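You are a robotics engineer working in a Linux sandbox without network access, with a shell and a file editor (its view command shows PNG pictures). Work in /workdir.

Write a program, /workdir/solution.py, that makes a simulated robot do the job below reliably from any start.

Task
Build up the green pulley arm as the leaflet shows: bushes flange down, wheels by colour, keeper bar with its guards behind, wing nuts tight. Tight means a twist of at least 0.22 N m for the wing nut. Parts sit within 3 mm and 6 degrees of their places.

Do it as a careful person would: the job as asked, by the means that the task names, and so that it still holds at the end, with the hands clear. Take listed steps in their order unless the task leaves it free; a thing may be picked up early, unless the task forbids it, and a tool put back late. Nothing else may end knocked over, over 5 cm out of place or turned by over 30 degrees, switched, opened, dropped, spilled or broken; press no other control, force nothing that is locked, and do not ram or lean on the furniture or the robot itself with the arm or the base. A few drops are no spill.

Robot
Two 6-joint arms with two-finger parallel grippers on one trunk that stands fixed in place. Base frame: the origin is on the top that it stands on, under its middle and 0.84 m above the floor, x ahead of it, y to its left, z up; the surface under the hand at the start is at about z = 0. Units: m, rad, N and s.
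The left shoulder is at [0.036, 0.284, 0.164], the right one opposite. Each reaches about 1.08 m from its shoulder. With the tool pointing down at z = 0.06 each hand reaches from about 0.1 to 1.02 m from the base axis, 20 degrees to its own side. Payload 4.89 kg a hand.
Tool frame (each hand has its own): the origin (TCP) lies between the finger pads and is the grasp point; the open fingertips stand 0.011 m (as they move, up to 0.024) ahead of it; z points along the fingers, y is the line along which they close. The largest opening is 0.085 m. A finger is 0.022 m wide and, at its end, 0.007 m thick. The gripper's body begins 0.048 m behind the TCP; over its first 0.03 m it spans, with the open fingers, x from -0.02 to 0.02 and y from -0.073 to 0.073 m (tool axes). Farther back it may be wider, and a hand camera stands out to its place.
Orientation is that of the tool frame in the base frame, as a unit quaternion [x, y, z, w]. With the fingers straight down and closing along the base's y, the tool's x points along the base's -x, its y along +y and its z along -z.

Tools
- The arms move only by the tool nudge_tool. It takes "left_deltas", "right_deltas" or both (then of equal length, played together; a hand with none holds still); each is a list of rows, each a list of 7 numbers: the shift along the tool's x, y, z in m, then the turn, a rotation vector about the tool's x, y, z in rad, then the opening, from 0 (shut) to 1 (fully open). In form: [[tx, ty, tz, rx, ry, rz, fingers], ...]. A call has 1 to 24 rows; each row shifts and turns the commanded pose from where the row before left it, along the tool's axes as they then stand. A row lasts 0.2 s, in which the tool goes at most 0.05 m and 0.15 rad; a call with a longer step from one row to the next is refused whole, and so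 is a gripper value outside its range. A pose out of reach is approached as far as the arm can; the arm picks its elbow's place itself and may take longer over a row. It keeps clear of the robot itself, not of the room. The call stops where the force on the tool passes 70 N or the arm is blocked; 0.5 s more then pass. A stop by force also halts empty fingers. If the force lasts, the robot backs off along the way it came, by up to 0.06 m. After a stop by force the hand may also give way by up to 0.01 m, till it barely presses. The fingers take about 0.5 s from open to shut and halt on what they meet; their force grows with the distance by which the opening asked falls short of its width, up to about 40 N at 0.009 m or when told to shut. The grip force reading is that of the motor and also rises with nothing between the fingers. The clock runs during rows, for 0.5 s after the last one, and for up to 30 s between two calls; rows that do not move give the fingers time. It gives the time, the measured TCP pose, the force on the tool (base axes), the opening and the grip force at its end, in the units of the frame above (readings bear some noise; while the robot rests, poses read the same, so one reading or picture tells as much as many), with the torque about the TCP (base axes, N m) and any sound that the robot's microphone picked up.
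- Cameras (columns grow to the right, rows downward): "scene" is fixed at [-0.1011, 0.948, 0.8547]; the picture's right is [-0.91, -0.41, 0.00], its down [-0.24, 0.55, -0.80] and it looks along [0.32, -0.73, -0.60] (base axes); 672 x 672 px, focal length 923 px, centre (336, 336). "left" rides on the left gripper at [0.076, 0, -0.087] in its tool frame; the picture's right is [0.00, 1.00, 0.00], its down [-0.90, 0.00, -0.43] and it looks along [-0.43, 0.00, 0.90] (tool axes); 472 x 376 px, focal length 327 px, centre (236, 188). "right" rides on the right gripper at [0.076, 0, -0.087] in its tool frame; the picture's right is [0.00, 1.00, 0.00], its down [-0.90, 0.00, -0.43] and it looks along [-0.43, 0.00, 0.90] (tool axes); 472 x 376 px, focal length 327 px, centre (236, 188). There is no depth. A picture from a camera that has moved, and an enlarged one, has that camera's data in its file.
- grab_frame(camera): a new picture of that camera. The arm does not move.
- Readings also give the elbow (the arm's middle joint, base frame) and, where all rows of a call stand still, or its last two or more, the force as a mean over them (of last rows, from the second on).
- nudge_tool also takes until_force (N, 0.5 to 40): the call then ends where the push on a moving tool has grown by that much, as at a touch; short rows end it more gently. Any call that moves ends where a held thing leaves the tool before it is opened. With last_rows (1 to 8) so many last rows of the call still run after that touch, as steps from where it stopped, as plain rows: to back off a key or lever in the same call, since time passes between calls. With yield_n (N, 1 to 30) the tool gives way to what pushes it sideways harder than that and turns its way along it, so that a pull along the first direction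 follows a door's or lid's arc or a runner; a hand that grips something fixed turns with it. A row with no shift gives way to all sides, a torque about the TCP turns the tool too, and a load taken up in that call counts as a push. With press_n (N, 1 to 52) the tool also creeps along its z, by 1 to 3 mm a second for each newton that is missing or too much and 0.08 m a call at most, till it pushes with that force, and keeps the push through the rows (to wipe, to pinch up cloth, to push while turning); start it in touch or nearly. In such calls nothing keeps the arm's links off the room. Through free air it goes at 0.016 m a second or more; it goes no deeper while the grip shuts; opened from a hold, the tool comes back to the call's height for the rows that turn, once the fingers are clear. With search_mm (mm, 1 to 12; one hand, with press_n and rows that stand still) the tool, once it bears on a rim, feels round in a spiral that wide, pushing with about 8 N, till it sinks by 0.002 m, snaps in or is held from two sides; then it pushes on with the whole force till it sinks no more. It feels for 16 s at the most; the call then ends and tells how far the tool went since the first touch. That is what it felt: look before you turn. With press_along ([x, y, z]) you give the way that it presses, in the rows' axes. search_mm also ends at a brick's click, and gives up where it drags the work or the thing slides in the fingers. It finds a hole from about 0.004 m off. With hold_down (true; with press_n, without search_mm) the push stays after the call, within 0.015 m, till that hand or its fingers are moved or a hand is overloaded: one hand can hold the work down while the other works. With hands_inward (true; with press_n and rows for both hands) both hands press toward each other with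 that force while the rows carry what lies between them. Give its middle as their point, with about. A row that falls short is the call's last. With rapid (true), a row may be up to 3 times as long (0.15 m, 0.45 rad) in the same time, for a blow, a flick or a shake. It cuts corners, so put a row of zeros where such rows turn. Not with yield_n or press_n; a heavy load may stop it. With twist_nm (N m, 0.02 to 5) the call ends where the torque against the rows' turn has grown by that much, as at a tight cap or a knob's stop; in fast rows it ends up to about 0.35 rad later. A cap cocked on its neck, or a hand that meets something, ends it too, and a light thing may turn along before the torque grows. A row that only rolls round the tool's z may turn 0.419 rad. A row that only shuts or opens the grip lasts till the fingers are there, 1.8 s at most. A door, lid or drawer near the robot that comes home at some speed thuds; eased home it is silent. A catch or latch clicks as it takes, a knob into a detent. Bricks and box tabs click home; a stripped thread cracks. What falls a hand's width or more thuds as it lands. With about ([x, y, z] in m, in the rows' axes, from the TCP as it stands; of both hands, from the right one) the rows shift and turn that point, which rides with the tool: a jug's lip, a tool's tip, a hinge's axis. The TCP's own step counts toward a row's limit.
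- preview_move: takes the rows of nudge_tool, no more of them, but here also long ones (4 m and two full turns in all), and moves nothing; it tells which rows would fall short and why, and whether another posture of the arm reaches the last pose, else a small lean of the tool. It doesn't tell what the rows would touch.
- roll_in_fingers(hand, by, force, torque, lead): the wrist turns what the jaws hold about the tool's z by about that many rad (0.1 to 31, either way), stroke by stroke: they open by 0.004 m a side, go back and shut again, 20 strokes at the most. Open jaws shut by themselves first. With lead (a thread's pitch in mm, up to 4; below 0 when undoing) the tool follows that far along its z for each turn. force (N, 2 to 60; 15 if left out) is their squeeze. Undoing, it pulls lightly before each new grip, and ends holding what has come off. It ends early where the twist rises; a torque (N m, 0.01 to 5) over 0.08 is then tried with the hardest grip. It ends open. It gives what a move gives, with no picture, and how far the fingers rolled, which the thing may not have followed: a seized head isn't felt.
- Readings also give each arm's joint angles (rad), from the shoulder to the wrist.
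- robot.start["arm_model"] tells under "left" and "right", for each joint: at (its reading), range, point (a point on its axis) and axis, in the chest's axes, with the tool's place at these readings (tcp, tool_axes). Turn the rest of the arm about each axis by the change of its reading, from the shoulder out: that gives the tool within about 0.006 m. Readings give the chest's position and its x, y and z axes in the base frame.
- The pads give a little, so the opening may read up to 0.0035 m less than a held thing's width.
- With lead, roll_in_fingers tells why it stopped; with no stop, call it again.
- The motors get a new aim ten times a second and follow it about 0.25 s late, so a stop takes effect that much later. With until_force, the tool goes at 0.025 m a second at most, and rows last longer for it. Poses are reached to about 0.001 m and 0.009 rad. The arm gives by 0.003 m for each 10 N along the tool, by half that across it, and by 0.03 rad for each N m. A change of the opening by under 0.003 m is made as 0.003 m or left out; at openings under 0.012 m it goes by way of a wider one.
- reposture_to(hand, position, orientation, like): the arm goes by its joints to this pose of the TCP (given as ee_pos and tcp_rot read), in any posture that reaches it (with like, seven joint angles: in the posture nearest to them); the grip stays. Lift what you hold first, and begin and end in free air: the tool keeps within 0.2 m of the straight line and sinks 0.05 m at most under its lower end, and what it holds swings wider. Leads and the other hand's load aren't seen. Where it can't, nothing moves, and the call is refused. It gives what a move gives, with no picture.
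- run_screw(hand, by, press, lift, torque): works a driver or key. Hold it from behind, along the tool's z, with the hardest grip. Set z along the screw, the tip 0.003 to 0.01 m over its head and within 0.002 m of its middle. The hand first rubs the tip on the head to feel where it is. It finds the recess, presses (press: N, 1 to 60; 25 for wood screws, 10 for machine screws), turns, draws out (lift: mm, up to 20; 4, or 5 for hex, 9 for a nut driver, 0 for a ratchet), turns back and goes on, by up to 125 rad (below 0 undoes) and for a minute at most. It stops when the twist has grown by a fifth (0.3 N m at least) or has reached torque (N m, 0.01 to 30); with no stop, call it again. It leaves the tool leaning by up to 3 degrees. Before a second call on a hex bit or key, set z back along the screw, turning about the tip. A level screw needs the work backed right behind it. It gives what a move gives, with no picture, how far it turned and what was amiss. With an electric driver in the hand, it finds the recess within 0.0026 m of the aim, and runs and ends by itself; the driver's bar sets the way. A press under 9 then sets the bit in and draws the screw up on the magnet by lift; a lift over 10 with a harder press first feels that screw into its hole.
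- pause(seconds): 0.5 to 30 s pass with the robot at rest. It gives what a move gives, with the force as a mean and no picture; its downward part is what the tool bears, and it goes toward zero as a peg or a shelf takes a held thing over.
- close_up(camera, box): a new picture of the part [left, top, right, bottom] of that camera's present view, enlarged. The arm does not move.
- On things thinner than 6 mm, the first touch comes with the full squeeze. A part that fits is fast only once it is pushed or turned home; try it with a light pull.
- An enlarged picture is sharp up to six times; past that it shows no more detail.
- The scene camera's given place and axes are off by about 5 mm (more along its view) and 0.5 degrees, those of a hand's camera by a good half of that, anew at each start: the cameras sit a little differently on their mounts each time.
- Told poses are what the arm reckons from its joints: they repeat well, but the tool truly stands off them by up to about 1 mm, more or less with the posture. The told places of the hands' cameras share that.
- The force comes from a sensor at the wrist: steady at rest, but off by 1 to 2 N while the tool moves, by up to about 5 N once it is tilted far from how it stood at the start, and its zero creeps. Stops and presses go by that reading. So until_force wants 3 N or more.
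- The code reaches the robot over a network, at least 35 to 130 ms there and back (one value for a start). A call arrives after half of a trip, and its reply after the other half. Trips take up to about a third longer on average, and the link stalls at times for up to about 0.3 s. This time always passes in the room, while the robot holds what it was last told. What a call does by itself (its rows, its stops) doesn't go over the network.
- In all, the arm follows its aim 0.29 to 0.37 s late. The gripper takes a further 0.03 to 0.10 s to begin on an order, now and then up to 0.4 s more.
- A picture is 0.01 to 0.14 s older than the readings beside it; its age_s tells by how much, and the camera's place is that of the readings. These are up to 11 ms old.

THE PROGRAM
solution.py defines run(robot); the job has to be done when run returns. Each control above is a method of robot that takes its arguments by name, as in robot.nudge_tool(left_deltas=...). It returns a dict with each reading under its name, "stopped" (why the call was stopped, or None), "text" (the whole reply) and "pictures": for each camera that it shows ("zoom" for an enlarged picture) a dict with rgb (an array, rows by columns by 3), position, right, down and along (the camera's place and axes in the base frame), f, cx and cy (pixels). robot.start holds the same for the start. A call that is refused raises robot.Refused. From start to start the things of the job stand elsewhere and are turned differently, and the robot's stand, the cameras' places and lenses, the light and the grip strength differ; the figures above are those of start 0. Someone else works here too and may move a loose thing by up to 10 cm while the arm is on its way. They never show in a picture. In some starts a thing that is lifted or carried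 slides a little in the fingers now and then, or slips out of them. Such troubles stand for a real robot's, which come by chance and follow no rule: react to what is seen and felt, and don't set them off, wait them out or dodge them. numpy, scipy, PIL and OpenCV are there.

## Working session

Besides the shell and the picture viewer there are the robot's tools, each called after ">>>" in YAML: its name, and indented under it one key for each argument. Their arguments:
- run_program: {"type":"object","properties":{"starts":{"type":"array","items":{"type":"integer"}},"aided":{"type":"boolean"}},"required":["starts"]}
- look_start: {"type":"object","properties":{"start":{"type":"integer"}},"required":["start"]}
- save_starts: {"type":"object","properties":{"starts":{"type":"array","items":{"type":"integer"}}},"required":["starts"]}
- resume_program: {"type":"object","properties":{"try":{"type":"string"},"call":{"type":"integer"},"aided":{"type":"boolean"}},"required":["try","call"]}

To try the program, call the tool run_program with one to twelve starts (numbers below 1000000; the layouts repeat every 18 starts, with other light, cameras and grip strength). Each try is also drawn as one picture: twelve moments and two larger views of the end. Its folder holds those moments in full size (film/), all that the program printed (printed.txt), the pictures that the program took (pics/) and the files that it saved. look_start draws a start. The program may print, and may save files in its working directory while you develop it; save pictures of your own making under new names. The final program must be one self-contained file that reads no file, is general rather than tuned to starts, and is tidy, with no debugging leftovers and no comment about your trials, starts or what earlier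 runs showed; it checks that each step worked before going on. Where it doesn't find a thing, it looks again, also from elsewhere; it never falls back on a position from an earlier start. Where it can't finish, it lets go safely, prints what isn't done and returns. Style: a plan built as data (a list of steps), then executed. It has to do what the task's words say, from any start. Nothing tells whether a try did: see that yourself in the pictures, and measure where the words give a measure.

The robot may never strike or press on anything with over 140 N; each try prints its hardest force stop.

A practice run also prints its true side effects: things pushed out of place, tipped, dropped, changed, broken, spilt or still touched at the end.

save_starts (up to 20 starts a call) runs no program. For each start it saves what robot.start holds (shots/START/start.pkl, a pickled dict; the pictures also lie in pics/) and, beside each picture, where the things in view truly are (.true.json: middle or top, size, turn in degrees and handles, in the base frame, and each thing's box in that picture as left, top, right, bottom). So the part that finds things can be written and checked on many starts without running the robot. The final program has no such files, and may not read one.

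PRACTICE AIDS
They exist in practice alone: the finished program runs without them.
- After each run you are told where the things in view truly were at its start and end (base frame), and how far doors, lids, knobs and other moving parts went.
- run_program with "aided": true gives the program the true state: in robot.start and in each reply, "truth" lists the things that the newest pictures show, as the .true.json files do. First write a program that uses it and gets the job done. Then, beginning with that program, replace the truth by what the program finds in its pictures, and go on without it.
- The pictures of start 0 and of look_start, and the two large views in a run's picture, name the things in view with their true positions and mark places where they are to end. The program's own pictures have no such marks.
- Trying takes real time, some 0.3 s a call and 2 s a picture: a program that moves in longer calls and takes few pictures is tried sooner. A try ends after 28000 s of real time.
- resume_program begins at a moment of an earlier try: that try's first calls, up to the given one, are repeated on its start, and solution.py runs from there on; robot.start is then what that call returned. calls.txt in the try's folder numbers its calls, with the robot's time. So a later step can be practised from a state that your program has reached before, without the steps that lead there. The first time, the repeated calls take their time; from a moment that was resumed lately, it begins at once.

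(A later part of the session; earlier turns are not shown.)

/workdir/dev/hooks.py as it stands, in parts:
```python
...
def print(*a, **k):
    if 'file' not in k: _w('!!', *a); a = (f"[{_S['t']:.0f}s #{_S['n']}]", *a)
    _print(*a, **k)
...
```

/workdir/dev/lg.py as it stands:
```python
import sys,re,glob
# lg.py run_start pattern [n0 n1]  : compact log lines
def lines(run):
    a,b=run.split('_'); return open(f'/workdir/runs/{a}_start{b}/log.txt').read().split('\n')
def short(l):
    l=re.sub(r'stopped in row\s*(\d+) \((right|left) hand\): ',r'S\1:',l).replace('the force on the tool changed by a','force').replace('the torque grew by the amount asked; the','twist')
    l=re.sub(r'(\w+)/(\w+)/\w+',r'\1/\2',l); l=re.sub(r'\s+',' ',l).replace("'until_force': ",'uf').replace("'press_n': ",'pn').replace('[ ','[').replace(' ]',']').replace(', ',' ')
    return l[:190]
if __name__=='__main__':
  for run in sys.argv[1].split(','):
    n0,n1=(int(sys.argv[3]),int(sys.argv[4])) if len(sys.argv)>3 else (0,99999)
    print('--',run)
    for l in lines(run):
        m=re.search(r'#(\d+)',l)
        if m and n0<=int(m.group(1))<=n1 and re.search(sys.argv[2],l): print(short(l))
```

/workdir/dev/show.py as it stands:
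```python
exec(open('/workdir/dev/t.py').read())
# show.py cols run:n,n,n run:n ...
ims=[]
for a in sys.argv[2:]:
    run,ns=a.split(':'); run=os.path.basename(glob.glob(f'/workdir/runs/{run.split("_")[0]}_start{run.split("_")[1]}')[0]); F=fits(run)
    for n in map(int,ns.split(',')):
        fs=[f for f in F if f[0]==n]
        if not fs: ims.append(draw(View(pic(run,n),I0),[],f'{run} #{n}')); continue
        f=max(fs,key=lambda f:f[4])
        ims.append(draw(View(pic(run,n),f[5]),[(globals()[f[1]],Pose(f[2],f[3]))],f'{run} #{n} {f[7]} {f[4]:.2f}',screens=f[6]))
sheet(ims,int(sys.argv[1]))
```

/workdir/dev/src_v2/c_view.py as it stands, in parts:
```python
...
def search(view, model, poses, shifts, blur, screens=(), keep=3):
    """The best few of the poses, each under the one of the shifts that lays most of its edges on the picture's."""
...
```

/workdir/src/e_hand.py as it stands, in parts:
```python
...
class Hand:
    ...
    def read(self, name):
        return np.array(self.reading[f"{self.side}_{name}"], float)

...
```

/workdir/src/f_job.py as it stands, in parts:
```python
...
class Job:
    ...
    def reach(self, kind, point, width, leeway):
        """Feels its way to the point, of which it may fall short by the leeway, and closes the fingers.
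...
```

```bash
cd /workdir && python3 dev/stat.py 024 | cut -c1-700; python3 dev/lg.py 024_91 '.' 505 522 | cut -c1-190; python3 dev/lg.py 024_94 'FIT|stand_up|reach' 520 534 | cut -c1-190;  python3 dev/lg.py 024_97 'FIT|stand_up|reach' 550 564 | cut -c1-190; python3 dev/lg.py 024_92 'FIT|stand_up|reach' 590 604 | cut -c1-190
```

```text
024_start87 holds 13 twist [0.48, 0.53, 0.42, 0.48] pull -6.2 -5.2 -6.4 -7.7 [('LEFT', '#246', 'shift/press_home/fit_part'), ('LEFT', '#336', 'shift/press_home/fit_part')] []
024_start88 holds 13 twist [0.53, 0.68, 0.69, 0.51, 0.54, 0.39, 0.65] pull -4.0 -8.9 -5.7 -7.6 [('LEFT', '#287', 'shift/press_home/fit_part'), ('LEFT', '#331', 'shift/press_home/fit_part')] [(259, 'measure_held', 'WHEEL', 0.51)]
024_start89 holds 5 twist [] pull  [('HELD', '#52', 'e bush on stud 1', [-1.4, 0.0, 34.7, -5.7, 0.2]), ('HELD', '#104', 'e bush on stud 2', [-0.7, 0.0, 35.4, -6.1, 0.2]), ('HELD', '#117', 'e bush on stud 2', [0.7, 0.5, 31.5, -3.4, -0.9])] [(86, 'take', 'BUSH', 0.01)]
024_start90 holds 13 twist [0.46, 0.4, 0.5, 0.57] pull -8.1 -4.5 -3.8 -7.4 [('LEFT', '#193', 'shift/press_home/fit_part'), ('LEFT', '#292', 'shift/press_home/fit_part')] [(244, 'take', 'WHEEL', 0.02)]
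024_start91 holds 12 twist [0.5, 0.52, 0.75] pull -5.0 -5.9 -6.8 [('LEFT', '#189', 'shift/press_home/fit_part'), ('LEFT', '#236', 'shift/press_home/fit_part'), ('LEFT', '#281', 'shift/press_home/fit_part'), ('LEFT', '#682', 'feel/carry_to/stand_up'), ('LEFT', '#784', 'feel/carry_to/stand_up'), ('LEFT', '#886', 'feel/carry_to/move_out')] [(696, 'recognise', 'NUT', 0.05), (742, 'recognise', 'NUT', 0.42), (795, 'recognise', 'NUT', 0.09), (897, 'recognise', 'NUT', 0.43)]
024_start92 holds 13 twist [0.46, 0.41, 0.49, 0.52] pull -6.0 -5.1 -5.2 -5.8 [('LEFT', '#191', 'shift/press_home/fit_part'), ('LEFT', '#237', 'shift/press_home/fit_part'), ('LEFT', '#283', 'shift/press_home/fit_part'), ('LEFT', '#328', 'shift/press_home/fit_part')] []
024_start93 holds 13 twist [0.41, 0.47, 0.54, 0.61] pull -5.8 -3.5 -8.3 -7.2 [('LEFT', '#229', 'shift/press_home/fit_part'), ('LEFT', '#290', 'shift/press_home/fit_part')] []
024_start94 holds 13 twist [0.4, 0.54, 0.61, 0.61] pull -3.1 -8.7 -0.7 -0.4 -0.3 [('LEFT', '#189', 'shift/press_home/fit_part'), ('LEFT', '#738', 'move/travel/carry_to'), ('SOUND', '#738', ': thud')] []
024_start95 holds 13 twist [0.55, 0.74, 0.57, 0.53] pull -5.0 -4.4 -6.3 -4.7 [('LEFT', '#321', 'shift/press_home/fit_part')] []
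024_start96 holds 13 twist [0.43, 0.5, 0.68, 0.54] pull -3.2 -8.1 1.6 2.2 1.3 [('LEFT', '#246', 'shift/press_home/fit_part'), ('LEFT', '#288', 'shift/press_home/fit_part')] [(127, 'take', 'BUSH', 0.01)]
024_start97 holds 15 twist [0.48, 0.62, 0.48, 0.64] pull -4.8 -6.6 -6.4 -6.5 [('HELD', '#135', 'e bush on stud 4', [-2.1, -0.2, 33.6, -4.8, 0.3]), ('HELD', '#150', 'e bush on stud 4', [-2.1, -0.2, 33.8, -4.6, 0.6]), ('LEFT', '#221', 'shift/press_home/fit_part'), ('LEFT', '#352', 'shift/press_home/fit_part'), ('LEFT', '#779', 'shift/caught/carry_to')] [(792, 'recognise', 'NUT', 0.03)]
024_start98 holds 13 twist [0.47, 0.44, 0.64, 0.6] pull -8.3 -5.7 -9.0 -6.0 [('LEFT', '#239', 'shift/press_home/fit_part')] [(606, 'recognise', 'NUT', 0.31)]
-- 024_91
 766.4 #505 wind_tight/screw_down p [230.6 63. 81.9] ln [0.2 -0.4] yw 38.6 j 0.29 F [0.3 0.1 -0.7] Tz 0.52 w 16.0 
 767.4 #506 set_jaws/screw_down p [230.6 63. 81.9] ln [0.1 -0.4] yw 37.7 j 0.31 F [0.0 0.0 -0.4] Tz 0.02 w 50.4 
 768.3 #507 move/rise p [230.3 62.5 124.4] ln [0.1 -0.4] yw 37.7 j 0.31 F [-0.4 0.3 -0.6] Tz 0.01 w 50.4 
 770.6 #508 move/travel p [271.3 63.2 125.3] ln [0.1 0.1] yw 0.2 j 0.90 F [-0.5 -0.3 -0.3] Tz 0.03 w 50.4 
 770.6 #509 FIT seen_on_stud/fit_nut NUT 0.71 [230.8 63.2 55.2] tilt 0.4 hd 66.0
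 770.6 #509 == STEP screw the wing nut tight on stud 3
 773.1 #510 move/travel p [376.7 -137.9 125.1] ln [0.1 0.2] yw 0.3 j 0.40 F [-0.8 0.0 -0.3] Tz 0.02 w 34.4 
 773.1 #511 FIT recognise/find_part NUT 0.19 [348. -142.6 3.1] tilt 0.0 hd 149.6
 773.1 #511 FIT recognise/find_part NUT 0.76 [330.8 -146.4 12.4] tilt 88.7 hd 147.8
 780.2 #512 move/travel p [340.6 -130.9 124.4] ln [6.6 7.6] yw -123.0 j 2.50 F [-0.2 0.0 -0.6] Tz 0.0 w 45.1 
 783.5 #513 feel/descend {uf6} p [343.6 -133.7 61.9] ln [6.6 7.6] yw -122.9 j 2.49 F [0.0 0.2 0.0] Tz 0.02 w 45.1 
 784.6 #514 move/descend p [342.7 -133.1 62.1] ln [6.6 7.6] yw -122.9 j 2.49 F [0.0 0.6 -0.3] Tz 0.04 w 45.1 
 785.6 #515 move/align p [342.9 -133. 58.8] ln [6.1 7.9] yw -122.4 j 2.48 F [-0.1 0.5 -0.3] Tz 0.04 w 45.1 
 786.7 #516 move/align p [342.8 -133.1 56.6] ln [6.8 8.1] yw -122.2 j 2.48 F [0.0 0.6 -0.7] Tz 0.04 w 45.1 
 787.8 #517 move/align p [342.8 -133.1 56.6] ln [6.6 7.6] yw -122.8 j 2.49 F [0.0 0.4 -0.6] Tz 0.04 w 45.1 
 791.7 #518 feel/reach {uf4} p [343. -132.9 30.3] ln [6.6 7.6] yw -122.8 j 2.49 F [-0.8 0.6 -0.1] Tz 0.01 w 45.1 S17:forces much as
 792.6 #519 move/reach p [342.8 -132.8 32.1] ln [6.6 7.6] yw -122.8 j 2.49 F [-0.7 0.4 -1.0] Tz 0.0 w 45.1 
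 794.3 #520 set_jaws/reach p [343.9 -132.4 37.7] ln [6.3 7.1] yw -122.9 j 2.50 F [-2.6 0.8 15.8] Tz 0.01 w 26.5 
 794.3 #520 !! screw the wing nut tight on stud 3: the fingers did not close on the fallen wing nut
 796.2 #521 set_jaws/let_go/<module> p [344.3 -132.3 37.9] ln [6.3 7.2] yw -122.8 j 2.50 F [-0.1 0.8 -0.3] Tz 0.03 w 43.3 
 797.9 #522 shift/let_go/<module> p [348. -136.7 71.5] ln [6.6 7.5] yw -122.9 j 2.48 F [-0.6 0.5 -1.3] Tz 0.01 w 43.3 
-- 024_94
 786.8 #521 FIT seen_on_stud/fit_nut NUT 0.72 [230.7 63.1 54.9] tilt 0.7 hd 68.3
 789.3 #523 FIT recognise/find_part NUT 0.22 [327.2 -169.2 3.4] tilt 0.0 hd 91.7
 789.3 #523 FIT recognise/find_part NUT 0.66 [323.2 -173.1 8.] tilt 92.6 hd 126.2
 789.3 #523 FIT recognise/find_part NUT 0.22 [322.8 -168.6 27.] tilt 0.0 hd 71.2
 789.3 #523 FIT recognise/find_part NUT 0.44 [297.7 -165.6 35.5] tilt 89.1 hd 90.0
 789.3 #523 FIT recognise/find_part NUT 0.17 [305.3 -162.7 46.9] tilt 0.0 hd 119.3
 789.3 #523 FIT recognise/find_part NUT 0.42 [297.4 -160.1 56.5] tilt 89.1 hd 90.0
 801.4 #524 move/travel p [337.8 -162. 124.6] ln [-7.6 -2.1] yw -144.6 j 3.00 F [0.3 0.6 0.9] Tz -0.02 w 45.3 
 807.2 #527 move/align p [337. -161.1 53.7] ln [-7.6 -2.1] yw -144.0 j 3.00 F [-0.5 -0.3 0.8] Tz 0.01 w 44.7 
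 808.3 #528 move/align p [337.6 -159.9 51.8] ln [-7.6 -2.1] yw -144.5 j 3.01 F [-0.6 -0.1 0.3] Tz -0.01 w 44.7 
 809.4 #529 move/align p [336.6 -160.4 50.7] ln [-7.3 -2.5] yw -144.5 j 3.01 F [-0.5 0.2 0.3] Tz -0.01 w 44.7 
 810.5 #530 move/align p [337.9 -160.8 50.8] ln [-7.6 -2.2] yw -144.0 j 3.00 F [-0.7 -0.6 0.4] Tz 0.0 w 45.3 
 813.8 #531 feel/reach {uf4} p [337.7 -160.1 29.4] ln [-7.6 -2.2] yw -144.0 j 3.00 F [-0.6 0.0 2.0] Tz 0.01 w 45.3 S13:forces much as
 814.7 #532 move/reach p [337.5 -160. 31.4] ln [-7.6 -2.2] yw -144.0 j 3.00 F [-0.2 -0.1 0.0] Tz -0.01 w 45.3 
 816.4 #533 set_jaws/reach p [338.7 -160. 36.8] ln [-7.5 -2.2] yw -143.8 j 2.99 F [0.8 -5.2 16.6] Tz 0.06 w 26.7 
-- 024_97
 857.4 #551 FIT seen_on_stud/fit_nut NUT 0.65 [229.5 12.7 55.] tilt 0.5 hd 54.7
 860.1 #553 FIT recognise/find_part NUT 0.24 [344.2 -185.9 2.4] tilt 0.0 hd 140.8
 860.1 #553 FIT recognise/find_part NUT 0.69 [338.6 -185. 10.3] tilt 92.7 hd 84.7
 868.1 #554 move/travel p [358.1 -187. 125.5] ln [9.3 2.] yw 168.7 j -2.76 F [-0.6 0.1 -0.6] Tz 0.0 w 45.7 
 869.1 #555 move/travel p [356.8 -186.5 125.6] ln [9.3 2.] yw 175.5 j -2.88 F [-0.1 0.1 -0.1] Tz 0.0 w 45.7 
 875.0 #558 move/align p [357.1 -188.6 55.7] ln [9.3 2.] yw 175.5 j -2.88 F [-0.5 -0.2 -0.4] Tz 0.01 w 45.4 
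 876.2 #559 move/align p [357.3 -189.4 52.8] ln [9.3 2.] yw 175.5 j -2.88 F [-0.6 -0.1 -0.7] Tz 0.0 w 45.4 
 877.4 #560 move/align p [357. -189.5 53.6] ln [9.7 1.8] yw 175.5 j -2.89 F [-0.4 0.2 -0.1] Tz 0.0 w 45.4 
 880.8 #561 feel/reach {uf4} p [357.5 -188.8 30.2] ln [9.7 1.8] yw 175.5 j -2.89 F [-0.7 -0.2 -0.2] Tz 0.0 w 45.7 S14:forces much as
 881.7 #562 move/reach p [357.2 -189.1 32.1] ln [9.7 1.8] yw 175.5 j -2.89 F [-0.5 -0.2 -1.1] Tz 0.0 w 45.7 
 883.6 #563 set_jaws/reach p [358.2 -188.6 36.7] ln [9.5 1.6] yw 175.5 j -2.88 F [-0.1 -1.0 11.2] Tz 0.01 w 25.9 
-- 024_92
 954.6 #595 FIT seen_on_stud/fit_nut NUT 0.81 [227.2 -15.4 54.8] tilt 0.3 hd -2.4
 957.1 #597 FIT recognise/find_part NUT 0.20 [332.5 -209.1 2.7] tilt 0.0 hd 41.2
 957.1 #597 FIT recognise/find_part NUT 0.87 [338.4 -188.5 6.9] tilt 88.4 hd 28.7
 964.1 #598 move/travel p [346.9 -204.9 125.5] ln [1.5 -6.5] yw 118.8 j -1.81 F [0.8 -0.7 -0.4] Tz 0.01 w 45.1 
 970.0 #601 move/align p [345.1 -205.5 53.7] ln [1.4 -6.4] yw 118.2 j -1.80 F [0.7 -0.2 0.5] Tz -0.01 w 45.1 
 971.2 #602 move/align p [345.3 -204.6 51.6] ln [1.8 -6.6] yw 118.5 j -1.81 F [0.9 -0.6 0.1] Tz 0.0 w 45.1 
 973.7 #603 feel/reach {uf4} p [346. -204.6 38.6] ln [1.7 -6.5] yw 118.5 j -1.81 F [0.3 -0.4 1.1] Tz 0.01 w 45.1 S9:forces much as 
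 974.7 #604 move/reach p [344.8 -204.2 40.] ln [1.8 -6.6] yw 118.5 j -1.81 F [0.7 -0.3 0.1] Tz 0.0 w 45.1 
```

```bash
cd /workdir && grep -n "def stand_up" -A42 dev/src_v1/f_job.py; grep -n "NUTS = " -A4 dev/src_v1/b_models.py; grep -n "def reach" -A16 dev/src_v1/f_job.py
```

```text
342:    def stand_up(self, kind, part):
343-        """Takes a fallen part across its axis, swings it nearly upright and sets it down on a flat place."""
344-        hand = self.hand
345-        axis, centre = part.R[:, 2], part.place([0, 0, kind.lying_grip])
346-        across = unit(np.cross(axis, UP))
347-        if kind is NUTS:
348-            across = unit(across + part.R[:, 0] * np.sign(part.R[:, 0] @ across))
349-        lean, yaw = lean_and_yaw(np.column_stack([axis, across, np.cross(axis, across)]))
350-        bearing = hand.bearing(centre)
351-        R = pointing(bearing + np.clip(wrap(yaw - bearing), -ROLL_RANGE, ROLL_RANGE), lean)
352-        hand.opening = kind.lying_width + 6 * MM
353-        self.travel(centre, R, rest=0)
354-        grip = Pose(centre - R[:, 2] * (fingertips(hand.opening) - 5 * MM), R)
355-        self.descend(grip.shifted(UP * (kind.lying_width / 2 + 16 * MM)))
356-        hand.align(grip.shifted(UP * (kind.lying_width / 2 + 8 * MM)))
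357-        self.unloaded = hand.push
358-        self.reach_down(grip.p[2] - 6 * MM, kind.lying_width)
359-        if hand.pose.p[2] > grip.p[2] + 5 * MM:
360-            raise HemmedIn(f"the fingers met something on their way down to the fallen {kind.name}")
361-        self.pick_up(kind, kind.lying_width, 3 * MM)
362-        place = self.clearing(kind, centre)
363-        self.travel(place, pointing(lean_and_yaw(SET_DOWN)[1]), rest=0)
364-        hand.move(Pose(at_height(place, 0.09) - SET_DOWN[:, 2] * 0.02, SET_DOWN))
365-        hand.move(hand.pose.shifted(-UP * 0.04), rest=2)
366-        return self.set_down(kind, place)
367-
368-    def move_out(self, kind, part):
369-        """Pinches a hemmed-in part by its top, a standing nut by its wings and a fallen part by its end faces,
370-        and carries it to a flat place."""
371-        hand = self.hand
372-        standing = part.tilt < FALLEN
373-        width, closing = (4 * MM, part.R[:, 1]) if standing else (kind.length, part.R[:, 2])
374-        centre = part.place([0, 0, kind.length * (1 if standing else 0.5)])
375-        R = pointing(wrap(heading(closing) - math.pi / 2, math.pi))
376-        hand.opening = width + 9 * MM
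377-        self.travel(centre, R, rest=0)
378-        self.descend(Pose(at_height(centre, centre[2] + 0.06), R))
379-        hand.align(Pose(at_height(centre, centre[2] + 0.045), R))
380-        self.unloaded = hand.push
381-        self.reach_down(centre[2] + fingertips(width), width)
382-        self.pick_up(kind, width, 3 * MM)
383-        place = self.clearing(kind, centre)
384-        self.travel(place, R, rest=0)
148:NUTS = Kind("wing nut", NUT, 16.8 * MM, 34 * MM, (2.5 * MM, 6 * MM), 0.11, 54 * MM, 0.0, 0.0,
149-            resting(NUT, [UPRIGHT], 18, math.pi),
150-            resting(NUT, [ON_SIDE @ rz(roll) for roll in (0, 0.3, -0.3)], 36), 39 * MM, 18 * MM, 10 * MM)
151-
286:    def reach_down(self, z, width):
287-        """Feels down to that height. At a touch it lifts by as much as the fingers lengthen in closing to the width."""
288-        hand = self.hand
289-        if hand.feel(UP * (z - hand.pose.p[2]), 4, 2 * MM):
290-            hand.move(hand.pose.shifted(UP * (fingertips(width) - fingertips(hand.opening) + 0.7 * MM)))
291-
292-    def take(self, kind, part, yaw):
293-        """Grips a standing part from above and lifts it."""
294-        hand = self.hand
295-        self.failed_grips.append((part.p, yaw))
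296-        self.travel(part.p, pointing(yaw), rest=0)
297-        self.descend(Pose(at_height(part.p, max(part.p[2] + 0.06, 0.075)), pointing(yaw)), rest=2)
298-        view = hand.look() if kind is BARS else hand.look_at(part.place([0, 0, 0.01]), 0.7 * kind.field)
299-        again = fit(view, kind.model, [part], level_grid(5 * MM, 0.6 * MM), [0.005, 0.005, 0.001, 0, 0, 0.05],
300-                    0.5 * MM, hand.fingers())
301-        if again.score < LIKELY:
302-            raise Setback(f"the {kind.name} is no longer where it was")
```

```bash
cd /workdir && for r in runs/020_* runs/021_* runs/024_start98 runs/024_start92 runs/024_start94 runs/024_start97 runs/024_start91; do python3 - $r <<'EOF'
import sys,re
L=open(sys.argv[1]+'/log.txt').read().split('\n')
for i,l in enumerate(L):
    if re.search(r'feel/reach(_down)?/stand_up',l):
        f=[x for x in L[max(0,i-16):i] if 'FIT' in x and 'NUT' in x]
        f=max(f,key=lambda x:float(x.split()[5])) if f else ''
        print(sys.argv[1][5:], ' '.join(f.split()[5:]))
        for x in L[i:i+3]:
            if 'reach' in x or 'pick_up' in x: print('     ',re.sub(r'\s+',' ',x.split(' p ')[1])[:118])
EOF
done
```

```text
024_start98 0.73 [180.2 -67.2 55.4] tilt 0.7 hd 36.8
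      [ 303.1 -232.8 26.4] ln [ 0.2 -1.8] yw -37.9 j 0.87 F [0.4, 0.0, 1.1] Tz 0.01 w 45.2 stopped in row 14 (right hand): t
      [ 303.1 -232.6 28.3] ln [ 0.2 -1.8] yw -37.9 j 0.87 F [0.2, -0.1, 0.5] Tz 0.01 w 45.2 
      [ 303.2 -232.5 28.5] ln [ 0.2 -1.8] yw -38.0 j 0.87 F [-0.1, 0.1, 1.2] Tz 0.01 w 38.1 
024_start92 0.87 [ 338.4 -188.5 6.9] tilt 88.4 hd 28.7
      [ 346. -204.6 38.6] ln [ 1.7 -6.5] yw 118.5 j -1.81 F [0.3, -0.4, 1.1] Tz 0.01 w 45.1 stopped in row 9 (right hand): t
      [ 344.8 -204.2 40. ] ln [ 1.8 -6.6] yw 118.5 j -1.81 F [0.7, -0.3, 0.1] Tz 0.0 w 45.1 
024_start92 0.65 [423.8 88.1 10.4] tilt 89.0 hd 66.1
      [438.5 76.9 30.7] ln [ 9.4 -5.3] yw 155.6 j -2.03 F [0.4, -0.6, 2.0] Tz 0.0 w 44.8 stopped in row 15 (right hand): the
      [438.1 77. 32.1] ln [ 9.4 -5.4] yw 155.6 j -2.03 F [0.8, -0.2, 0.9] Tz 0.0 w 44.8 
      [438.2 76.9 32.3] ln [ 9.5 -5.4] yw 155.8 j -2.04 F [0.7, -0.2, 1.1] Tz -0.01 w 39.2 
024_start94 0.72 [230.7 63.1 54.9] tilt 0.7 hd 68.3
      [ 337.7 -160.1 29.4] ln [-7.6 -2.2] yw -144.0 j 3.00 F [-0.6, 0.0, 2.0] Tz 0.01 w 45.3 stopped in row 13 (right hand):
      [ 337.5 -160. 31.4] ln [-7.6 -2.2] yw -144.0 j 3.00 F [-0.2, -0.1, 0.0] Tz -0.01 w 45.3 
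      [ 338.7 -160. 36.8] ln [-7.5 -2.2] yw -143.8 j 2.99 F [0.8, -5.2, 16.6] Tz 0.06 w 26.7 
024_start94 0.79 [435.2 108.7 6.9] tilt 90.9 hd 35.0
      [444.3 93. 33. ] ln [ 3.6 -4. ] yw 125.0 j -1.47 F [-0.4, -1.1, 1.6] Tz -0.01 w 45.3 stopped in row 12 (right hand): t
      [444.5 92.9 34.9] ln [ 3.7 -3.9] yw 125.0 j -1.47 F [0.4, -0.8, 0.0] Tz -0.01 w 45.3 
024_start94 0.74 [453.8 -93.8 7.4] tilt 91.5 hd -55.3
      [ 436.6 -102.5 29.6] ln [-5.6 -6. ] yw 34.9 j -0.12 F [-0.8, -0.9, 1.3] Tz 0.01 w 44.7 stopped in row 13 (right hand):
      [ 436.8 -102.4 31.4] ln [-5.7 -6. ] yw 34.9 j -0.12 F [-0.6, -1.2, 0.6] Tz 0.01 w 44.7 
      [ 437.2 -102.2 36.8] ln [-5.2 -5.6] yw 34.9 j -0.12 F [-0.6, -2.3, 16.0] Tz 0.0 w 26.4 
024_start94 0.82 [441. 147. 7.2] tilt 90.6 hd -27.0
      [432.5 132. 27.4] ln [-1.3 -3.4] yw 62.8 j -0.30 F [-0.8, -0.3, 0.5] Tz 0.01 w 45.6 stopped in row 14 (right hand): th
      [432.6 132.2 29.2] ln [-1.2 -3.5] yw 62.8 j -0.30 F [-0.2, -0.4, 0.7] Tz -0.02 w 45.6 
      [432.5 132.2 29.7] ln [-1.2 -3.4] yw 62.8 j -0.30 F [-0.5, -0.7, 2.7] Tz 0.01 w 38.4 
024_start94 0.75 [323.9 232.7 10.1] tilt 89.0 hd 155.8
      [333.7 247.9 30.1] ln [5. 8.4] yw -111.9 j 2.89 F [1.5, 0.2, -0.2] Tz 0.01 w 44.7 stopped in row 15 (right hand): the 
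      [333.9 247.8 32.1] ln [5. 8.4] yw -111.9 j 2.89 F [1.3, -0.5, -0.1] Tz 0.01 w 44.7 
      [333.8 248.1 34.9] ln [5. 8.2] yw -111.6 j 2.88 F [0.5, 2.4, 6.4] Tz 0.01 w 11.1 
024_start94 0.76 [427.2 191.6 10.6] tilt 88.7 hd 160.4
      [435.1 207.8 29.9] ln [4.5 8.3] yw -110.1 j 2.71 F [1.2, 0.5, 1.0] Tz 0.04 w 44.7 stopped in row 15 (right hand): the 
      [435.4 207.5 31.8] ln [4.5 8.3] yw -110.1 j 2.71 F [1.2, 0.1, 0.1] Tz 0.04 w 44.7 
      [435.3 207.6 32.1] ln [4.5 8.6] yw -109.9 j 2.71 F [1.0, 0.1, 0.7] Tz 0.01 w 38.7 
024_start97 0.69 [ 338.6 -185. 10.3] tilt 92.7 hd 84.7
      [ 357.5 -188.8 30.2] ln [9.7 1.8] yw 175.5 j -2.89 F [-0.7, -0.2, -0.2] Tz 0.0 w 45.7 stopped in row 14 (right hand): 
      [ 357.2 -189.1 32.1] ln [9.7 1.8] yw 175.5 j -2.89 F [-0.5, -0.2, -1.1] Tz 0.0 w 45.7 
      [ 358.2 -188.6 36.7] ln [9.5 1.6] yw 175.5 j -2.88 F [-0.1, -1.0, 11.2] Tz 0.01 w 25.9 
024_start97 0.59 [425.2 33.4 7.6] tilt 93.1 hd 80.5
      [442.9 27.9 29.8] ln [8.7 1.5] yw 170.9 j -2.40 F [-0.4, 0.7, 0.6] Tz 0.01 w 45.7 stopped in row 13 (right hand): the 
      [442.8 28. 31.9] ln [8.9 1.5] yw 170.9 j -2.40 F [-0.1, 0.7, -0.7] Tz 0.01 w 45.7 
      [443.7 28.4 36.9] ln [8.8 1.6] yw 170.8 j -2.40 F [-1.6, 2.2, 10.8] Tz -0.03 w 26.3 
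024_start97 0.75 [ 441.5 -128.3 10.7] tilt 89.8 hd 8.9
      [ 447.2 -145.6 35.1] ln [-1.7 9.2] yw 99.4 j -1.42 F [-0.6, 0.1, 0.5] Tz 0.01 w 44.6 stopped in row 13 (right hand): t
      [ 447.2 -145.5 37.1] ln [-1.7 9.2] yw 99.4 j -1.42 F [0.1, 0.5, 0.1] Tz 0.01 w 44.6 
      [ 447.3 -145.7 37.6] ln [-1.7 9.4] yw 99.4 j -1.42 F [-0.3, 0.0, 3.0] Tz 0.03 w 11.2 
024_start97 0.70 [423.2 94.5 9.2] tilt 89.8 hd 32.5
      [436. 80.3 29.9] ln [-5.7 8.1] yw 122.5 j -1.44 F [0.1, -0.1, 1.6] Tz 0.01 w 44.6 stopped in row 15 (right hand): the 
      [435.8 80.5 31.4] ln [-5.7 8.1] yw 122.5 j -1.44 F [0.3, 0.3, 0.4] Tz 0.01 w 44.6 
      [435.8 80.5 31.6] ln [-5.7 8.1] yw 122.5 j -1.44 F [0.2, 0.1, 0.5] Tz 0.01 w 39.2 
024_start97 0.79 [426.5 88.1 10.3] tilt 88.6 hd 32.5
      [438.4 76. 29.6] ln [-5.3 7.3] yw 122.3 j -1.44 F [-0.6, -0.2, 2.0] Tz 0.02 w 45.4 stopped in row 15 (right hand): the
      [438.1 75.2 30.8] ln [-5.4 7.4] yw 122.3 j -1.44 F [-0.2, 0.1, 0.7] Tz 0.0 w 45.7 
      [438.1 75.3 31. ] ln [-5.4 7.4] yw 122.3 j -1.44 F [0.0, 0.0, 0.8] Tz 0.0 w 39.2 
024_start91 0.76 [ 330.8 -146.4 12.4] tilt 88.7 hd 147.8
      [ 343. -132.9 30.3] ln [6.6 7.6] yw -122.8 j 2.49 F [-0.8, 0.6, -0.1] Tz 0.01 w 45.1 stopped in row 17 (right hand): t
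      [ 342.8 -132.8 32.1] ln [6.6 7.6] yw -122.8 j 2.49 F [-0.7, 0.4, -1.0] Tz 0.0 w 45.1 
      [ 343.9 -132.4 37.7] ln [6.3 7.1] yw -122.9 j 2.50 F [-2.6, 0.8, 15.8] Tz 0.01 w 26.5 
024_start91 0.78 [437.9 72.1 7.5] tilt 86.4 hd 130.9
      [449.3 84.7 31.6] ln [-3.1 -7.3] yw -129.1 j 3.00 F [0.0, -0.5, 0.8] Tz 0.03 w 45.6 stopped in row 14 (right hand): th
      [449.6 84.8 33.3] ln [-3. -7.3] yw -129.1 j 3.00 F [0.3, -0.3, 0.4] Tz 0.02 w 45.1 
      [450. 84.9 38.2] ln [-2.7 -7.2] yw -129.1 j 3.00 F [0.2, -1.7, 10.6] Tz 0.04 w 26.5 
024_start91 0.66 [431.4 -99.3 8. ] tilt 90.1 hd 116.4
      [447.5 -88.8 29.1] ln [-7. -3.] yw -144.2 j 3.02 F [-0.7, -0.7, 1.5] Tz 0.05 w 45.6 stopped in row 14 (right hand): th
      [447.3 -88.6 31. ] ln [-7. -3.] yw -144.2 j 3.02 F [-0.1, -0.9, 0.4] Tz 0.04 w 45.1 
      [447.3 -88.6 31.2] ln [-7. -3.] yw -144.2 j 3.02 F [0.1, -0.9, 0.6] Tz 0.03 w 39.3 
024_start91 0.77 [457.7 -75.3 15.5] tilt 120.4 hd 157.5
      [463.2 -60.7 35.7] ln [0.1 0.3] yw -112.0 j 2.43 F [-0.4, -0.1, 1.0] Tz 0.03 w 44.3 stopped in row 11 (right hand): th
      [463.1 -60.9 37.6] ln [0.2 0.4] yw -112.0 j 2.43 F [-0.6, -0.1, 0.4] Tz 0.03 w 44.7 
024_start91 0.76 [369.8 245.7 11. ] tilt 88.9 hd -138.8
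      [359.8 261.7 29.7] ln [-6.2 6.9] yw -49.5 j 1.82 F [-1.0, -0.3, 0.6] Tz 0.05 w 45.6 stopped in row 16 (right hand): th
      [359.7 261.7 31.3] ln [-6.2 6.9] yw -49.5 j 1.82 F [-0.6, -0.4, -0.2] Tz 0.04 w 45.6 
      [359.7 261.7 31.5] ln [-6.2 6.9] yw -49.5 j 1.82 F [-0.6, -0.3, 0.3] Tz 0.05 w 38.9 
024_start91 0.77 [432.8 198.6 13.6] tilt 120.7 hd -8.8
      [430.6 183.5 25.8] ln [-0.1 0.2] yw 81.0 j -0.58 F [-0.5, -0.5, 0.0] Tz 0.04 w 45.1 stopped in row 15 (right hand): th
      [430.3 183.5 27.2] ln [-0.1 0.2] yw 81.0 j -0.58 F [-0.2, -0.2, 0.0] Tz 0.06 w 45.1 
      [430.4 183.5 27.3] ln [-0.1 0.2] yw 81.0 j -0.58 F [0.3, 0.1, 0.3] Tz 0.04 w 38.9 
024_start91 0.74 [435.2 203.3 10.8] tilt 90.1 hd -10.4
      [434.7 184.1 29.8] ln [3.7 8.1] yw 79.4 j -0.62 F [-0.1, 0.2, 0.5] Tz 0.06 w 45.6 stopped in row 15 (right hand): the 
      [434.6 184. 31.1] ln [3.7 8.3] yw 79.4 j -0.62 F [-0.1, 0.0, 0.2] Tz 0.04 w 45.6 
      [434.5 184. 31.3] ln [3.7 8.3] yw 79.4 j -0.62 F [-0.1, 0.0, 0.6] Tz 0.04 w 38.9 
024_start91 0.77 [346.9 290.6 14.2] tilt 120.7 hd 9.9
      [349.7 274.9 25.6] ln [ 0.5 -0.1] yw 100.3 j -0.75 F [-0.6, -0.9, 1.7] Tz 0.02 w 45.1 stopped in row 15 (right hand): 
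      [349.8 274.8 27.3] ln [ 0.4 -0.4] yw 100.3 j -0.75 F [0.1, -0.9, 0.6] Tz 0.04 w 45.1 
      [349.9 274.8 27.4] ln [ 0.4 -0.2] yw 100.3 j -0.75 F [0.2, -1.2, 0.7] Tz 0.04 w 38.9 
024_start91 0.79 [433.5 301.1 11. ] tilt 90.5 hd 0.0
      [435.5 283.8 29.9] ln [-0.4 9.5] yw 89.4 j -0.69 F [0.0, 0.2, 1.4] Tz 0.05 w 45.1 stopped in row 14 (right hand): the 
      [435.6 284. 31.9] ln [-0.4 9.5] yw 89.6 j -0.70 F [0.3, 0.1, 0.9] Tz 0.04 w 44.7 
      [435.8 284.5 37.8] ln [-0.2 9.3] yw 89.5 j -0.69 F [-0.3, 0.1, 4.6] Tz 0.05 w 26.5 stopped in row 1 (right hand): the 
024_start91 0.74 [418.5 273.8 13.8] tilt 120.7 hd 0.0
      [418.7 257.9 26.1] ln [0.1 0.9] yw 89.2 j -0.65 F [0.4, -0.6, 0.5] Tz 0.05 w 45.1 stopped in row 14 (right hand): the 
      [418.5 257.9 27.3] ln [0. 1.] yw 89.2 j -0.65 F [0.2, -0.2, 0.4] Tz 0.04 w 45.1 
      [418.5 257.8 27.4] ln [0. 1.] yw 89.2 j -0.65 F [0.4, -0.3, 0.4] Tz 0.04 w 38.9 
024_start91 0.77 [417. 274.8 13.8] tilt 120.8 hd 0.2
      [417.5 260.2 25.9] ln [0. 0.3] yw 89.2 j -0.65 F [0.1, -0.1, 0.8] Tz 0.04 w 45.1 stopped in row 15 (right hand): the f
      [417.5 260.4 27.2] ln [0. 0.3] yw 89.2 j -0.65 F [0.4, -0.2, 0.2] Tz 0.03 w 45.1 
      [417.5 260.4 27.4] ln [0. 0.3] yw 89.2 j -0.65 F [0.2, -0.3, 0.5] Tz 0.04 w 38.9 
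```

```bash
cd /workdir && python3 dev/show.py 3 024_91:511 024_94:523 024_97:553 024_92:597 024_89:164,181
```

```text
Traceback (most recent call last):
  File "/workdir/dev/show.py", line 8, in <module>
    if not fs: ims.append(draw(View(pic(run,n),I0),[],f'{run} #{n}')); continue
                                    ~~~^^^^^^^
  File "<string>", line 27, in pic
ValueError: 164 is not in list
```

View /workdir/view/a.png

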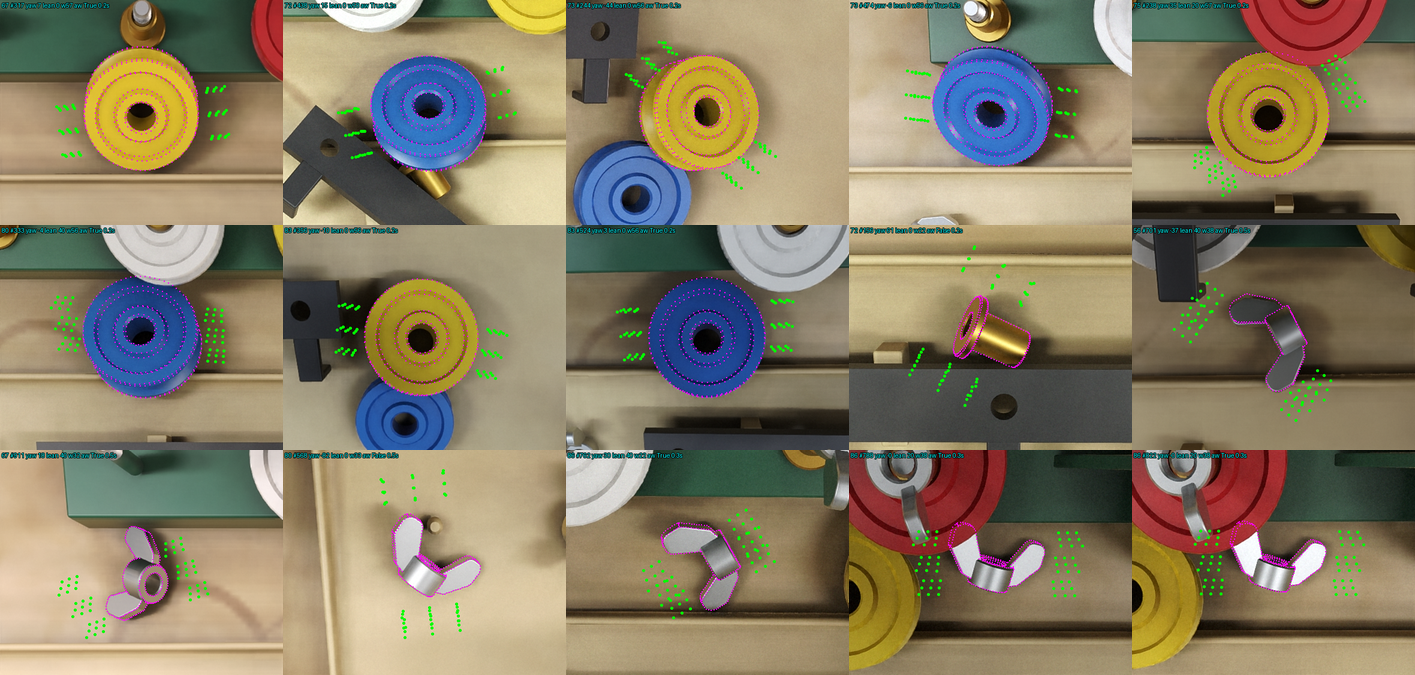

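```bash
cd /workdir && grep -l stand_up runs/0{20,21}_*/log.txt; for r in 021_56 021_61 021_63; do python3 dev/lg.py $r 'stand_up|reach_down|pick_up' 480 900 | grep -v take | cut -c1-170 | head -24; done
```

```text
runs/020_start1/log.txt
runs/020_start14/log.txt
runs/020_start4/log.txt
runs/020_start8/log.txt
runs/021_start56/log.txt
runs/021_start61/log.txt
runs/021_start63/log.txt
runs/021_start66/log.txt
-- 021_56
 825.3 #567 move/travel p [347.4 -205.1 125.] ln [1.7 -6.5] yw 118.4 j -1.81 F [0.5 -0.3 -0.3] Tz 0.01 w 45.1 
 826.4 #568 move/descend p [345. -204.8 60.1] ln [1.5 -6.9] yw 118.4 j -1.80 F [0.0 0.1 -0.1] Tz 0.01 w 45.1 
 827.5 #569 move/align p [345.7 -205.1 56.7] ln [1.5 -6.9] yw 118.4 j -1.80 F [0.7 0.0 0.2] Tz 0.01 w 45.1 
 828.6 #570 move/align p [344.9 -204.9 54.7] ln [1.5 -6.9] yw 118.4 j -1.80 F [0.5 0.1 0.2] Tz 0.0 w 45.1 
 829.7 #571 move/align p [345.1 -203.9 51.8] ln [2. -7.2] yw 118.9 j -1.81 F [0.3 -0.2 0.5] Tz 0.01 w 45.1 
 830.8 #572 move/align p [346. -205.3 51.6] ln [1.7 -6.5] yw 118.4 j -1.80 F [-0.3 0.0 0.2] Tz 0.01 w 45.1 
 831.9 #573 move/align p [344.8 -205.1 51.8] ln [1.5 -6.9] yw 118.4 j -1.80 F [0.7 0.1 0.4] Tz 0.0 w 45.1 
 835.1 #574 feel/stand_up {uf4} p [344.8 -205.6 38.8] ln [1.4 -6.8] yw 118.4 j -1.80 F [0.2 0.0 1.5] Tz 0.01 w 45.1 S13:forces much as
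 836.0 #575 move/stand_up p [344.8 -205.8 39.6] ln [1.5 -6.9] yw 118.4 j -1.80 F [0.5 0.0 0.3] Tz 0.01 w 45.1 
 837.3 #576 set_jaws/stand_up p [344.9 -205.7 39.6] ln [1.5 -6.9] yw 118.4 j -1.80 F [0.4 0.0 0.1] Tz 0.0 w 0.0 
 859.1 #589 move/travel p [320. -172.9 125.5] ln [-9. -2.3] yw 1.7 j 0.46 F [0.7 0.3 -0.9] Tz -0.03 w 44.8 
 860.2 #590 move/descend p [319.4 -170.2 61.2] ln [-9.5 -2.] yw 1.7 j 0.47 F [0.0 -0.2 -0.3] Tz 0.0 w 44.8 
 861.3 #591 move/align p [319.4 -170.4 57.8] ln [-9.4 -2.1] yw 1.7 j 0.47 F [0.4 0.0 -0.8] Tz -0.01 w 44.8 
 862.4 #592 move/align p [319.5 -170.2 56.] ln [-8.8 -2.4] yw 2.3 j 0.46 F [0.5 0.2 -0.6] Tz 0.0 w 44.8 
 863.5 #593 move/align p [319.6 -170.3 53.7] ln [-9.4 -2.1] yw 1.7 j 0.47 F [0.7 0.2 -0.5] Tz -0.03 w 44.8 
 867.7 #594 feel/stand_up {uf4} p [319.9 -170.3 30.2] ln [-9.3 -2.] yw 1.7 j 0.47 F [0.3 0.2 0.3] Tz -0.03 w 44.8 S18:forces much as
 868.6 #595 move/stand_up p [320. -170.3 31.1] ln [-9.4 -2.1] yw 1.7 j 0.47 F [0.2 -0.1 -0.7] Tz -0.02 w 44.8 
 869.7 #596 set_jaws/stand_up p [320. -170.3 31.4] ln [-9.4 -2.1] yw 1.7 j 0.47 F [-0.5 -0.6 -0.3] Tz 0.0 w 38.7 
 871.8 #597 shift/caught p [319.6 -170.9 36.5] ln [-9.4 -2.1] yw 1.7 j 0.47 F [-0.2 0.2 -1.4] Tz -0.02 w 38.7 
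 872.9 #598 move/stand_up p [319.8 -171. 56.6] ln [-9.4 -2.1] yw 1.7 j 0.47 F [0.2 0.2 -1.1] Tz -0.02 w 38.7 
 877.5 #600 move/travel p [432.6 86. 124.7] ln [-0.2 -0.2] yw 89.7 j -0.84 F [-0.4 0.2 0.2] Tz 0.02 w 38.4 
 880.0 #601 move/stand_up p [431.8 102.2 100.7] ln [-59.8 -0.4] yw 90.6 j -0.36 F [0.0 1.1 -5.1] Tz -0.1 w 38.4 
 881.2 #602 move/stand_up p [432.4 102. 60.] ln [-60.1 -0.2] yw 90.4 j -0.36 F [0.1 0.8 -4.5] Tz -0.09 w 38.4 
-- 021_61
 689.2 #480 move/stand_up p [356.1 -189.1 30.7] ln [10. -1.] yw 175.2 j -2.87 F [0.0 0.0 0.1] Tz 0.0 w 44.8 
 691.0 #481 set_jaws/stand_up p [356.1 -189. 30.9] ln [10. -1.] yw 175.2 j -2.87 F [-0.2 0.1 0.5] Tz 0.0 w 39.2 
 693.4 #482 shift/caught p [356.1 -189.1 35.6] ln [10. -1.] yw 175.2 j -2.87 F [-0.2 0.3 -0.1] Tz -0.02 w 39.2 
 694.5 #483 move/stand_up p [355.8 -189.1 55.7] ln [10. -1.] yw 175.2 j -2.87 F [-0.4 -0.2 -0.4] Tz -0.01 w 39.2 
 698.9 #485 move/travel p [431.6 35.8 124.7] ln [0.2 0.1] yw 90.2 j -0.92 F [-0.4 -0.4 -0.5] Tz 0.0 w 38.8 
 701.4 #486 move/stand_up p [433.2 52.2 100.1] ln [-60.2 -0.5] yw 90.1 j -0.38 F [-0.3 -0.8 -0.6] Tz 0.01 w 38.8 
 702.7 #487 move/stand_up p [433.3 52.3 60.1] ln [-60.5 -0.2] yw 90.0 j -0.37 F [-0.3 -0.7 0.0] Tz 0.02 w 38.8 
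 708.3 #488 feel/stand_up {uf4} p [433.6 52. 32.9] ln [-60.5 -0.2] yw 90.0 j -0.37 F [-0.4 -0.9 1.4] Tz 0.02 w 38.8 
 709.4 #489 feel/stand_up {uf4} p [433.6 52. 32.9] ln [-60.5 -0.2] yw 90.0 j -0.37 F [-0.6 -1.1 1.2] Tz 0.03 w 38.8 S3:forces much as 
 710.5 #490 set_jaws/stand_up p [433.6 52. 32.9] ln [-60.5 -0.2] yw 90.0 j -0.37 F [-0.4 -0.6 0.0] Tz 0.02 w 49.3 
 712.1 #491 move/stand_up p [433. 51.7 72.6] ln [-60.5 -0.2] yw 90.0 j -0.37 F [-0.3 -0.5 -1.0] Tz 0.0 w 49.3 
 713.4 #492 move/rise p [432.8 51.6 124.8] ln [-60.5 -0.2] yw 90.0 j -0.37 F [-0.7 -0.9 -1.0] Tz 0.05 w 49.3 
-- 021_63
 668.1 #481 move/travel p [353.4 -134.5 125.5] ln [-3.2 8.1] yw -68.3 j 1.63 F [0.0 -1.0 -0.3] Tz -0.01 w 45.1 
 669.2 #482 move/descend p [355.6 -133.9 61.9] ln [-3.8 8.] yw -68.3 j 1.63 F [0.1 -0.9 -0.2] Tz -0.02 w 45.1 
 670.3 #483 move/align p [355.8 -133.6 60.] ln [-3.6 8.6] yw -68.3 j 1.62 F [-0.6 -0.9 -0.2] Tz -0.01 w 45.1 
 671.3 #484 move/align p [355.8 -134.9 57.3] ln [-3.4 8.1] yw -68.3 j 1.62 F [-0.6 -0.7 0.4] Tz 0.0 w 45.1 
 672.4 #485 move/align p [355.2 -133.5 54.7] ln [-3.8 8.] yw -68.3 j 1.63 F [-0.2 -1.0 -0.4] Tz -0.03 w 45.1 
 673.4 #486 move/align p [355.4 -133.6 54.7] ln [-3.5 8.6] yw -68.2 j 1.62 F [-0.2 -1.1 -0.1] Tz -0.02 w 45.1 
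 674.5 #487 move/align p [355.9 -134.5 53.8] ln [-3.8 8.] yw -68.3 j 1.63 F [-0.3 -0.9 0.1] Tz -0.01 w 45.1 
 678.9 #488 feel/stand_up {uf4} p [355.9 -134.3 29.8] ln [-3.8 8.] yw -68.3 j 1.63 F [0.1 -1.2 0.7] Tz -0.02 w 45.1 S19:forces much as
 679.7 #489 move/stand_up p [354.9 -134.7 30.9] ln [-3.8 8.] yw -68.3 j 1.63 F [-0.3 -0.6 -0.1] Tz -0.01 w 45.1 
 681.4 #490 set_jaws/stand_up p [355.1 -134.6 31.2] ln [-3.8 8.] yw -68.3 j 1.63 F [-0.4 -0.5 -0.1] Tz -0.01 w 39.0 
 683.5 #491 shift/caught p [355. -134.8 36.] ln [-3.8 8.] yw -68.3 j 1.63 F [-0.5 -1.0 -0.2] Tz -0.03 w 39.0 
 684.5 #492 move/stand_up p [355.3 -134.5 55.8] ln [-3.8 8.] yw -68.3 j 1.63 F [-0.4 -0.8 -0.6] Tz -0.01 w 39.0 
 690.6 #494 move/travel p [432.7 84.9 125.] ln [-0.2 -0.] yw 90.2 j -0.85 F [-0.8 -1.4 -0.7] Tz -0.01 w 39.0 
 693.1 #495 move/stand_up p [432.4 101.8 100.8] ln [-59.8 -0.2] yw 90.2 j -0.36 F [-2.2 -1.0 -2.7] Tz 0.24 w 39.0 
 694.3 #496 move/stand_up p [432.3 101.8 59.5] ln [-59.9 -0.] yw 90.1 j -0.36 F [-2.4 -0.3 -2.8] Tz 0.25 w 39.0 
 700.0 #497 feel/stand_up {uf4} p [432.6 101.5 33.2] ln [-59.9 -0.] yw 90.1 j -0.36 F [-3.0 -0.6 -2.1] Tz 0.32 w 39.0 S24:forces much as
 701.1 #498 set_jaws/stand_up p [432.6 101.5 33.2] ln [-59.9 -0.] yw 90.1 j -0.36 F [-2.7 -0.4 -2.5] Tz 0.3 w 49.6 
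 702.5 #499 move/stand_up p [432.5 101.3 73.5] ln [-59.8 0.1] yw 90.0 j -0.36 F [-2.6 -0.5 -3.2] Tz 0.27 w 49.6 
 703.6 #500 move/rise p [432.8 100.9 125.3] ln [-59.8 0.1] yw 90.0 j -0.36 F [-3.0 -0.4 -3.3] Tz 0.33 w 49.6 
```

```bash
cd /workdir && python3 dev/lg.py 024_89 'FIT|YAW|reach|!!' 156 206 | cut -c1-170; python3 dev/show.py 3 024_91:511 024_94:523 024_97:553 024_92:597
```

```text
-- 024_89
 214.5 #158 FIT seen_on_stud/fit_part BUSH 0.80 [226.2 -66.2 24.8] tilt 0.3 hd 0.2
 217.3 #161 FIT recognise/survey BUSH 0.82 [375. 78.1 3.3] tilt 0.0 hd 0.7
 220.3 #163 FIT recognise/find_part BUSH 0.78 [375.6 78.1 3.9] tilt 0.0 hd -0.2
 220.3 #163 YAW -90
 227.8 #167 FIT take/fetch BUSH 0.88 [375.3 78.1 3.2] tilt 0.0 hd -0.3
 232.4 #170 feel/reach {uf4} p [374.9 78.6 52.8] ln [-0.2 0.5] yw -90.5 j 2.36 F [0.7 0.3 1.2] Tz 0.01 w 29.5 S8:forces much as 
 233.4 #171 move/reach p [374.7 78.5 54.4] ln [-0.2 0.4] yw -90.5 j 2.36 F [0.5 -0.1 0.7] Tz 0.01 w 29.5 
 233.4 #171 !! fit the bush on stud 4: the fingers met something on their way to the bush
 239.5 #175 FIT seen_on_stud/resume BUSH 0.11 [232.2 -148.7 21.7] tilt 0.3 hd -0.1
 242.5 #178 FIT recognise/survey BUSH 0.85 [375.2 77.8 3.5] tilt 0.0 hd -1.6
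 245.5 #180 FIT recognise/find_part BUSH 0.76 [375.5 78.2 3.6] tilt 0.0 hd -0.8
 245.5 #180 YAW 0
 250.8 #184 FIT take/fetch BUSH 0.68 [375.3 78.3 3.8] tilt 0.0 hd -0.5
 256.1 #187 feel/reach {uf4} p [375.3 77.8 44.9] ln [0.1 0.3] yw -0.1 j 0.78 F [0.2 -0.5 1.1] Tz 0.02 w 30.4 S11:forces much as
 257.0 #188 move/reach p [375.2 77.8 46.9] ln [0.2 0.3] yw -0.1 j 0.78 F [0.2 -0.4 -0.1] Tz 0.0 w 30.4 
 257.0 #188 !! fit the bush on stud 4: the fingers met something on their way to the bush
 261.8 #192 FIT seen_on_stud/resume BUSH 0.12 [233.2 -145.1 23.7] tilt 1.2 hd 0.1
 264.8 #195 FIT recognise/survey BUSH 0.83 [375.5 78.1 3.3] tilt 0.0 hd -0.5
 267.8 #197 FIT recognise/find_part BUSH 0.77 [375.5 78. 3.6] tilt 0.0 hd 1.2
 267.8 #197 YAW 45
 274.2 #201 FIT take/fetch BUSH 0.92 [375.4 78.2 3.5] tilt 0.0 hd 1.1
 278.8 #204 feel/reach {uf4} p [376. 77.8 52.9] ln [0. -0.1] yw 44.9 j -0.01 F [-0.8 0.6 1.4] Tz 0.03 w 30.4 S7:forces much as 
 279.7 #205 move/reach p [376. 77.9 54.5] ln [0. -0.1] yw 44.9 j -0.01 F [-0.7 0.0 1.0] Tz 0.0 w 30.4 
 279.7 #205 !! fit the bush on stud 4: the fingers met something on their way to the bush
```

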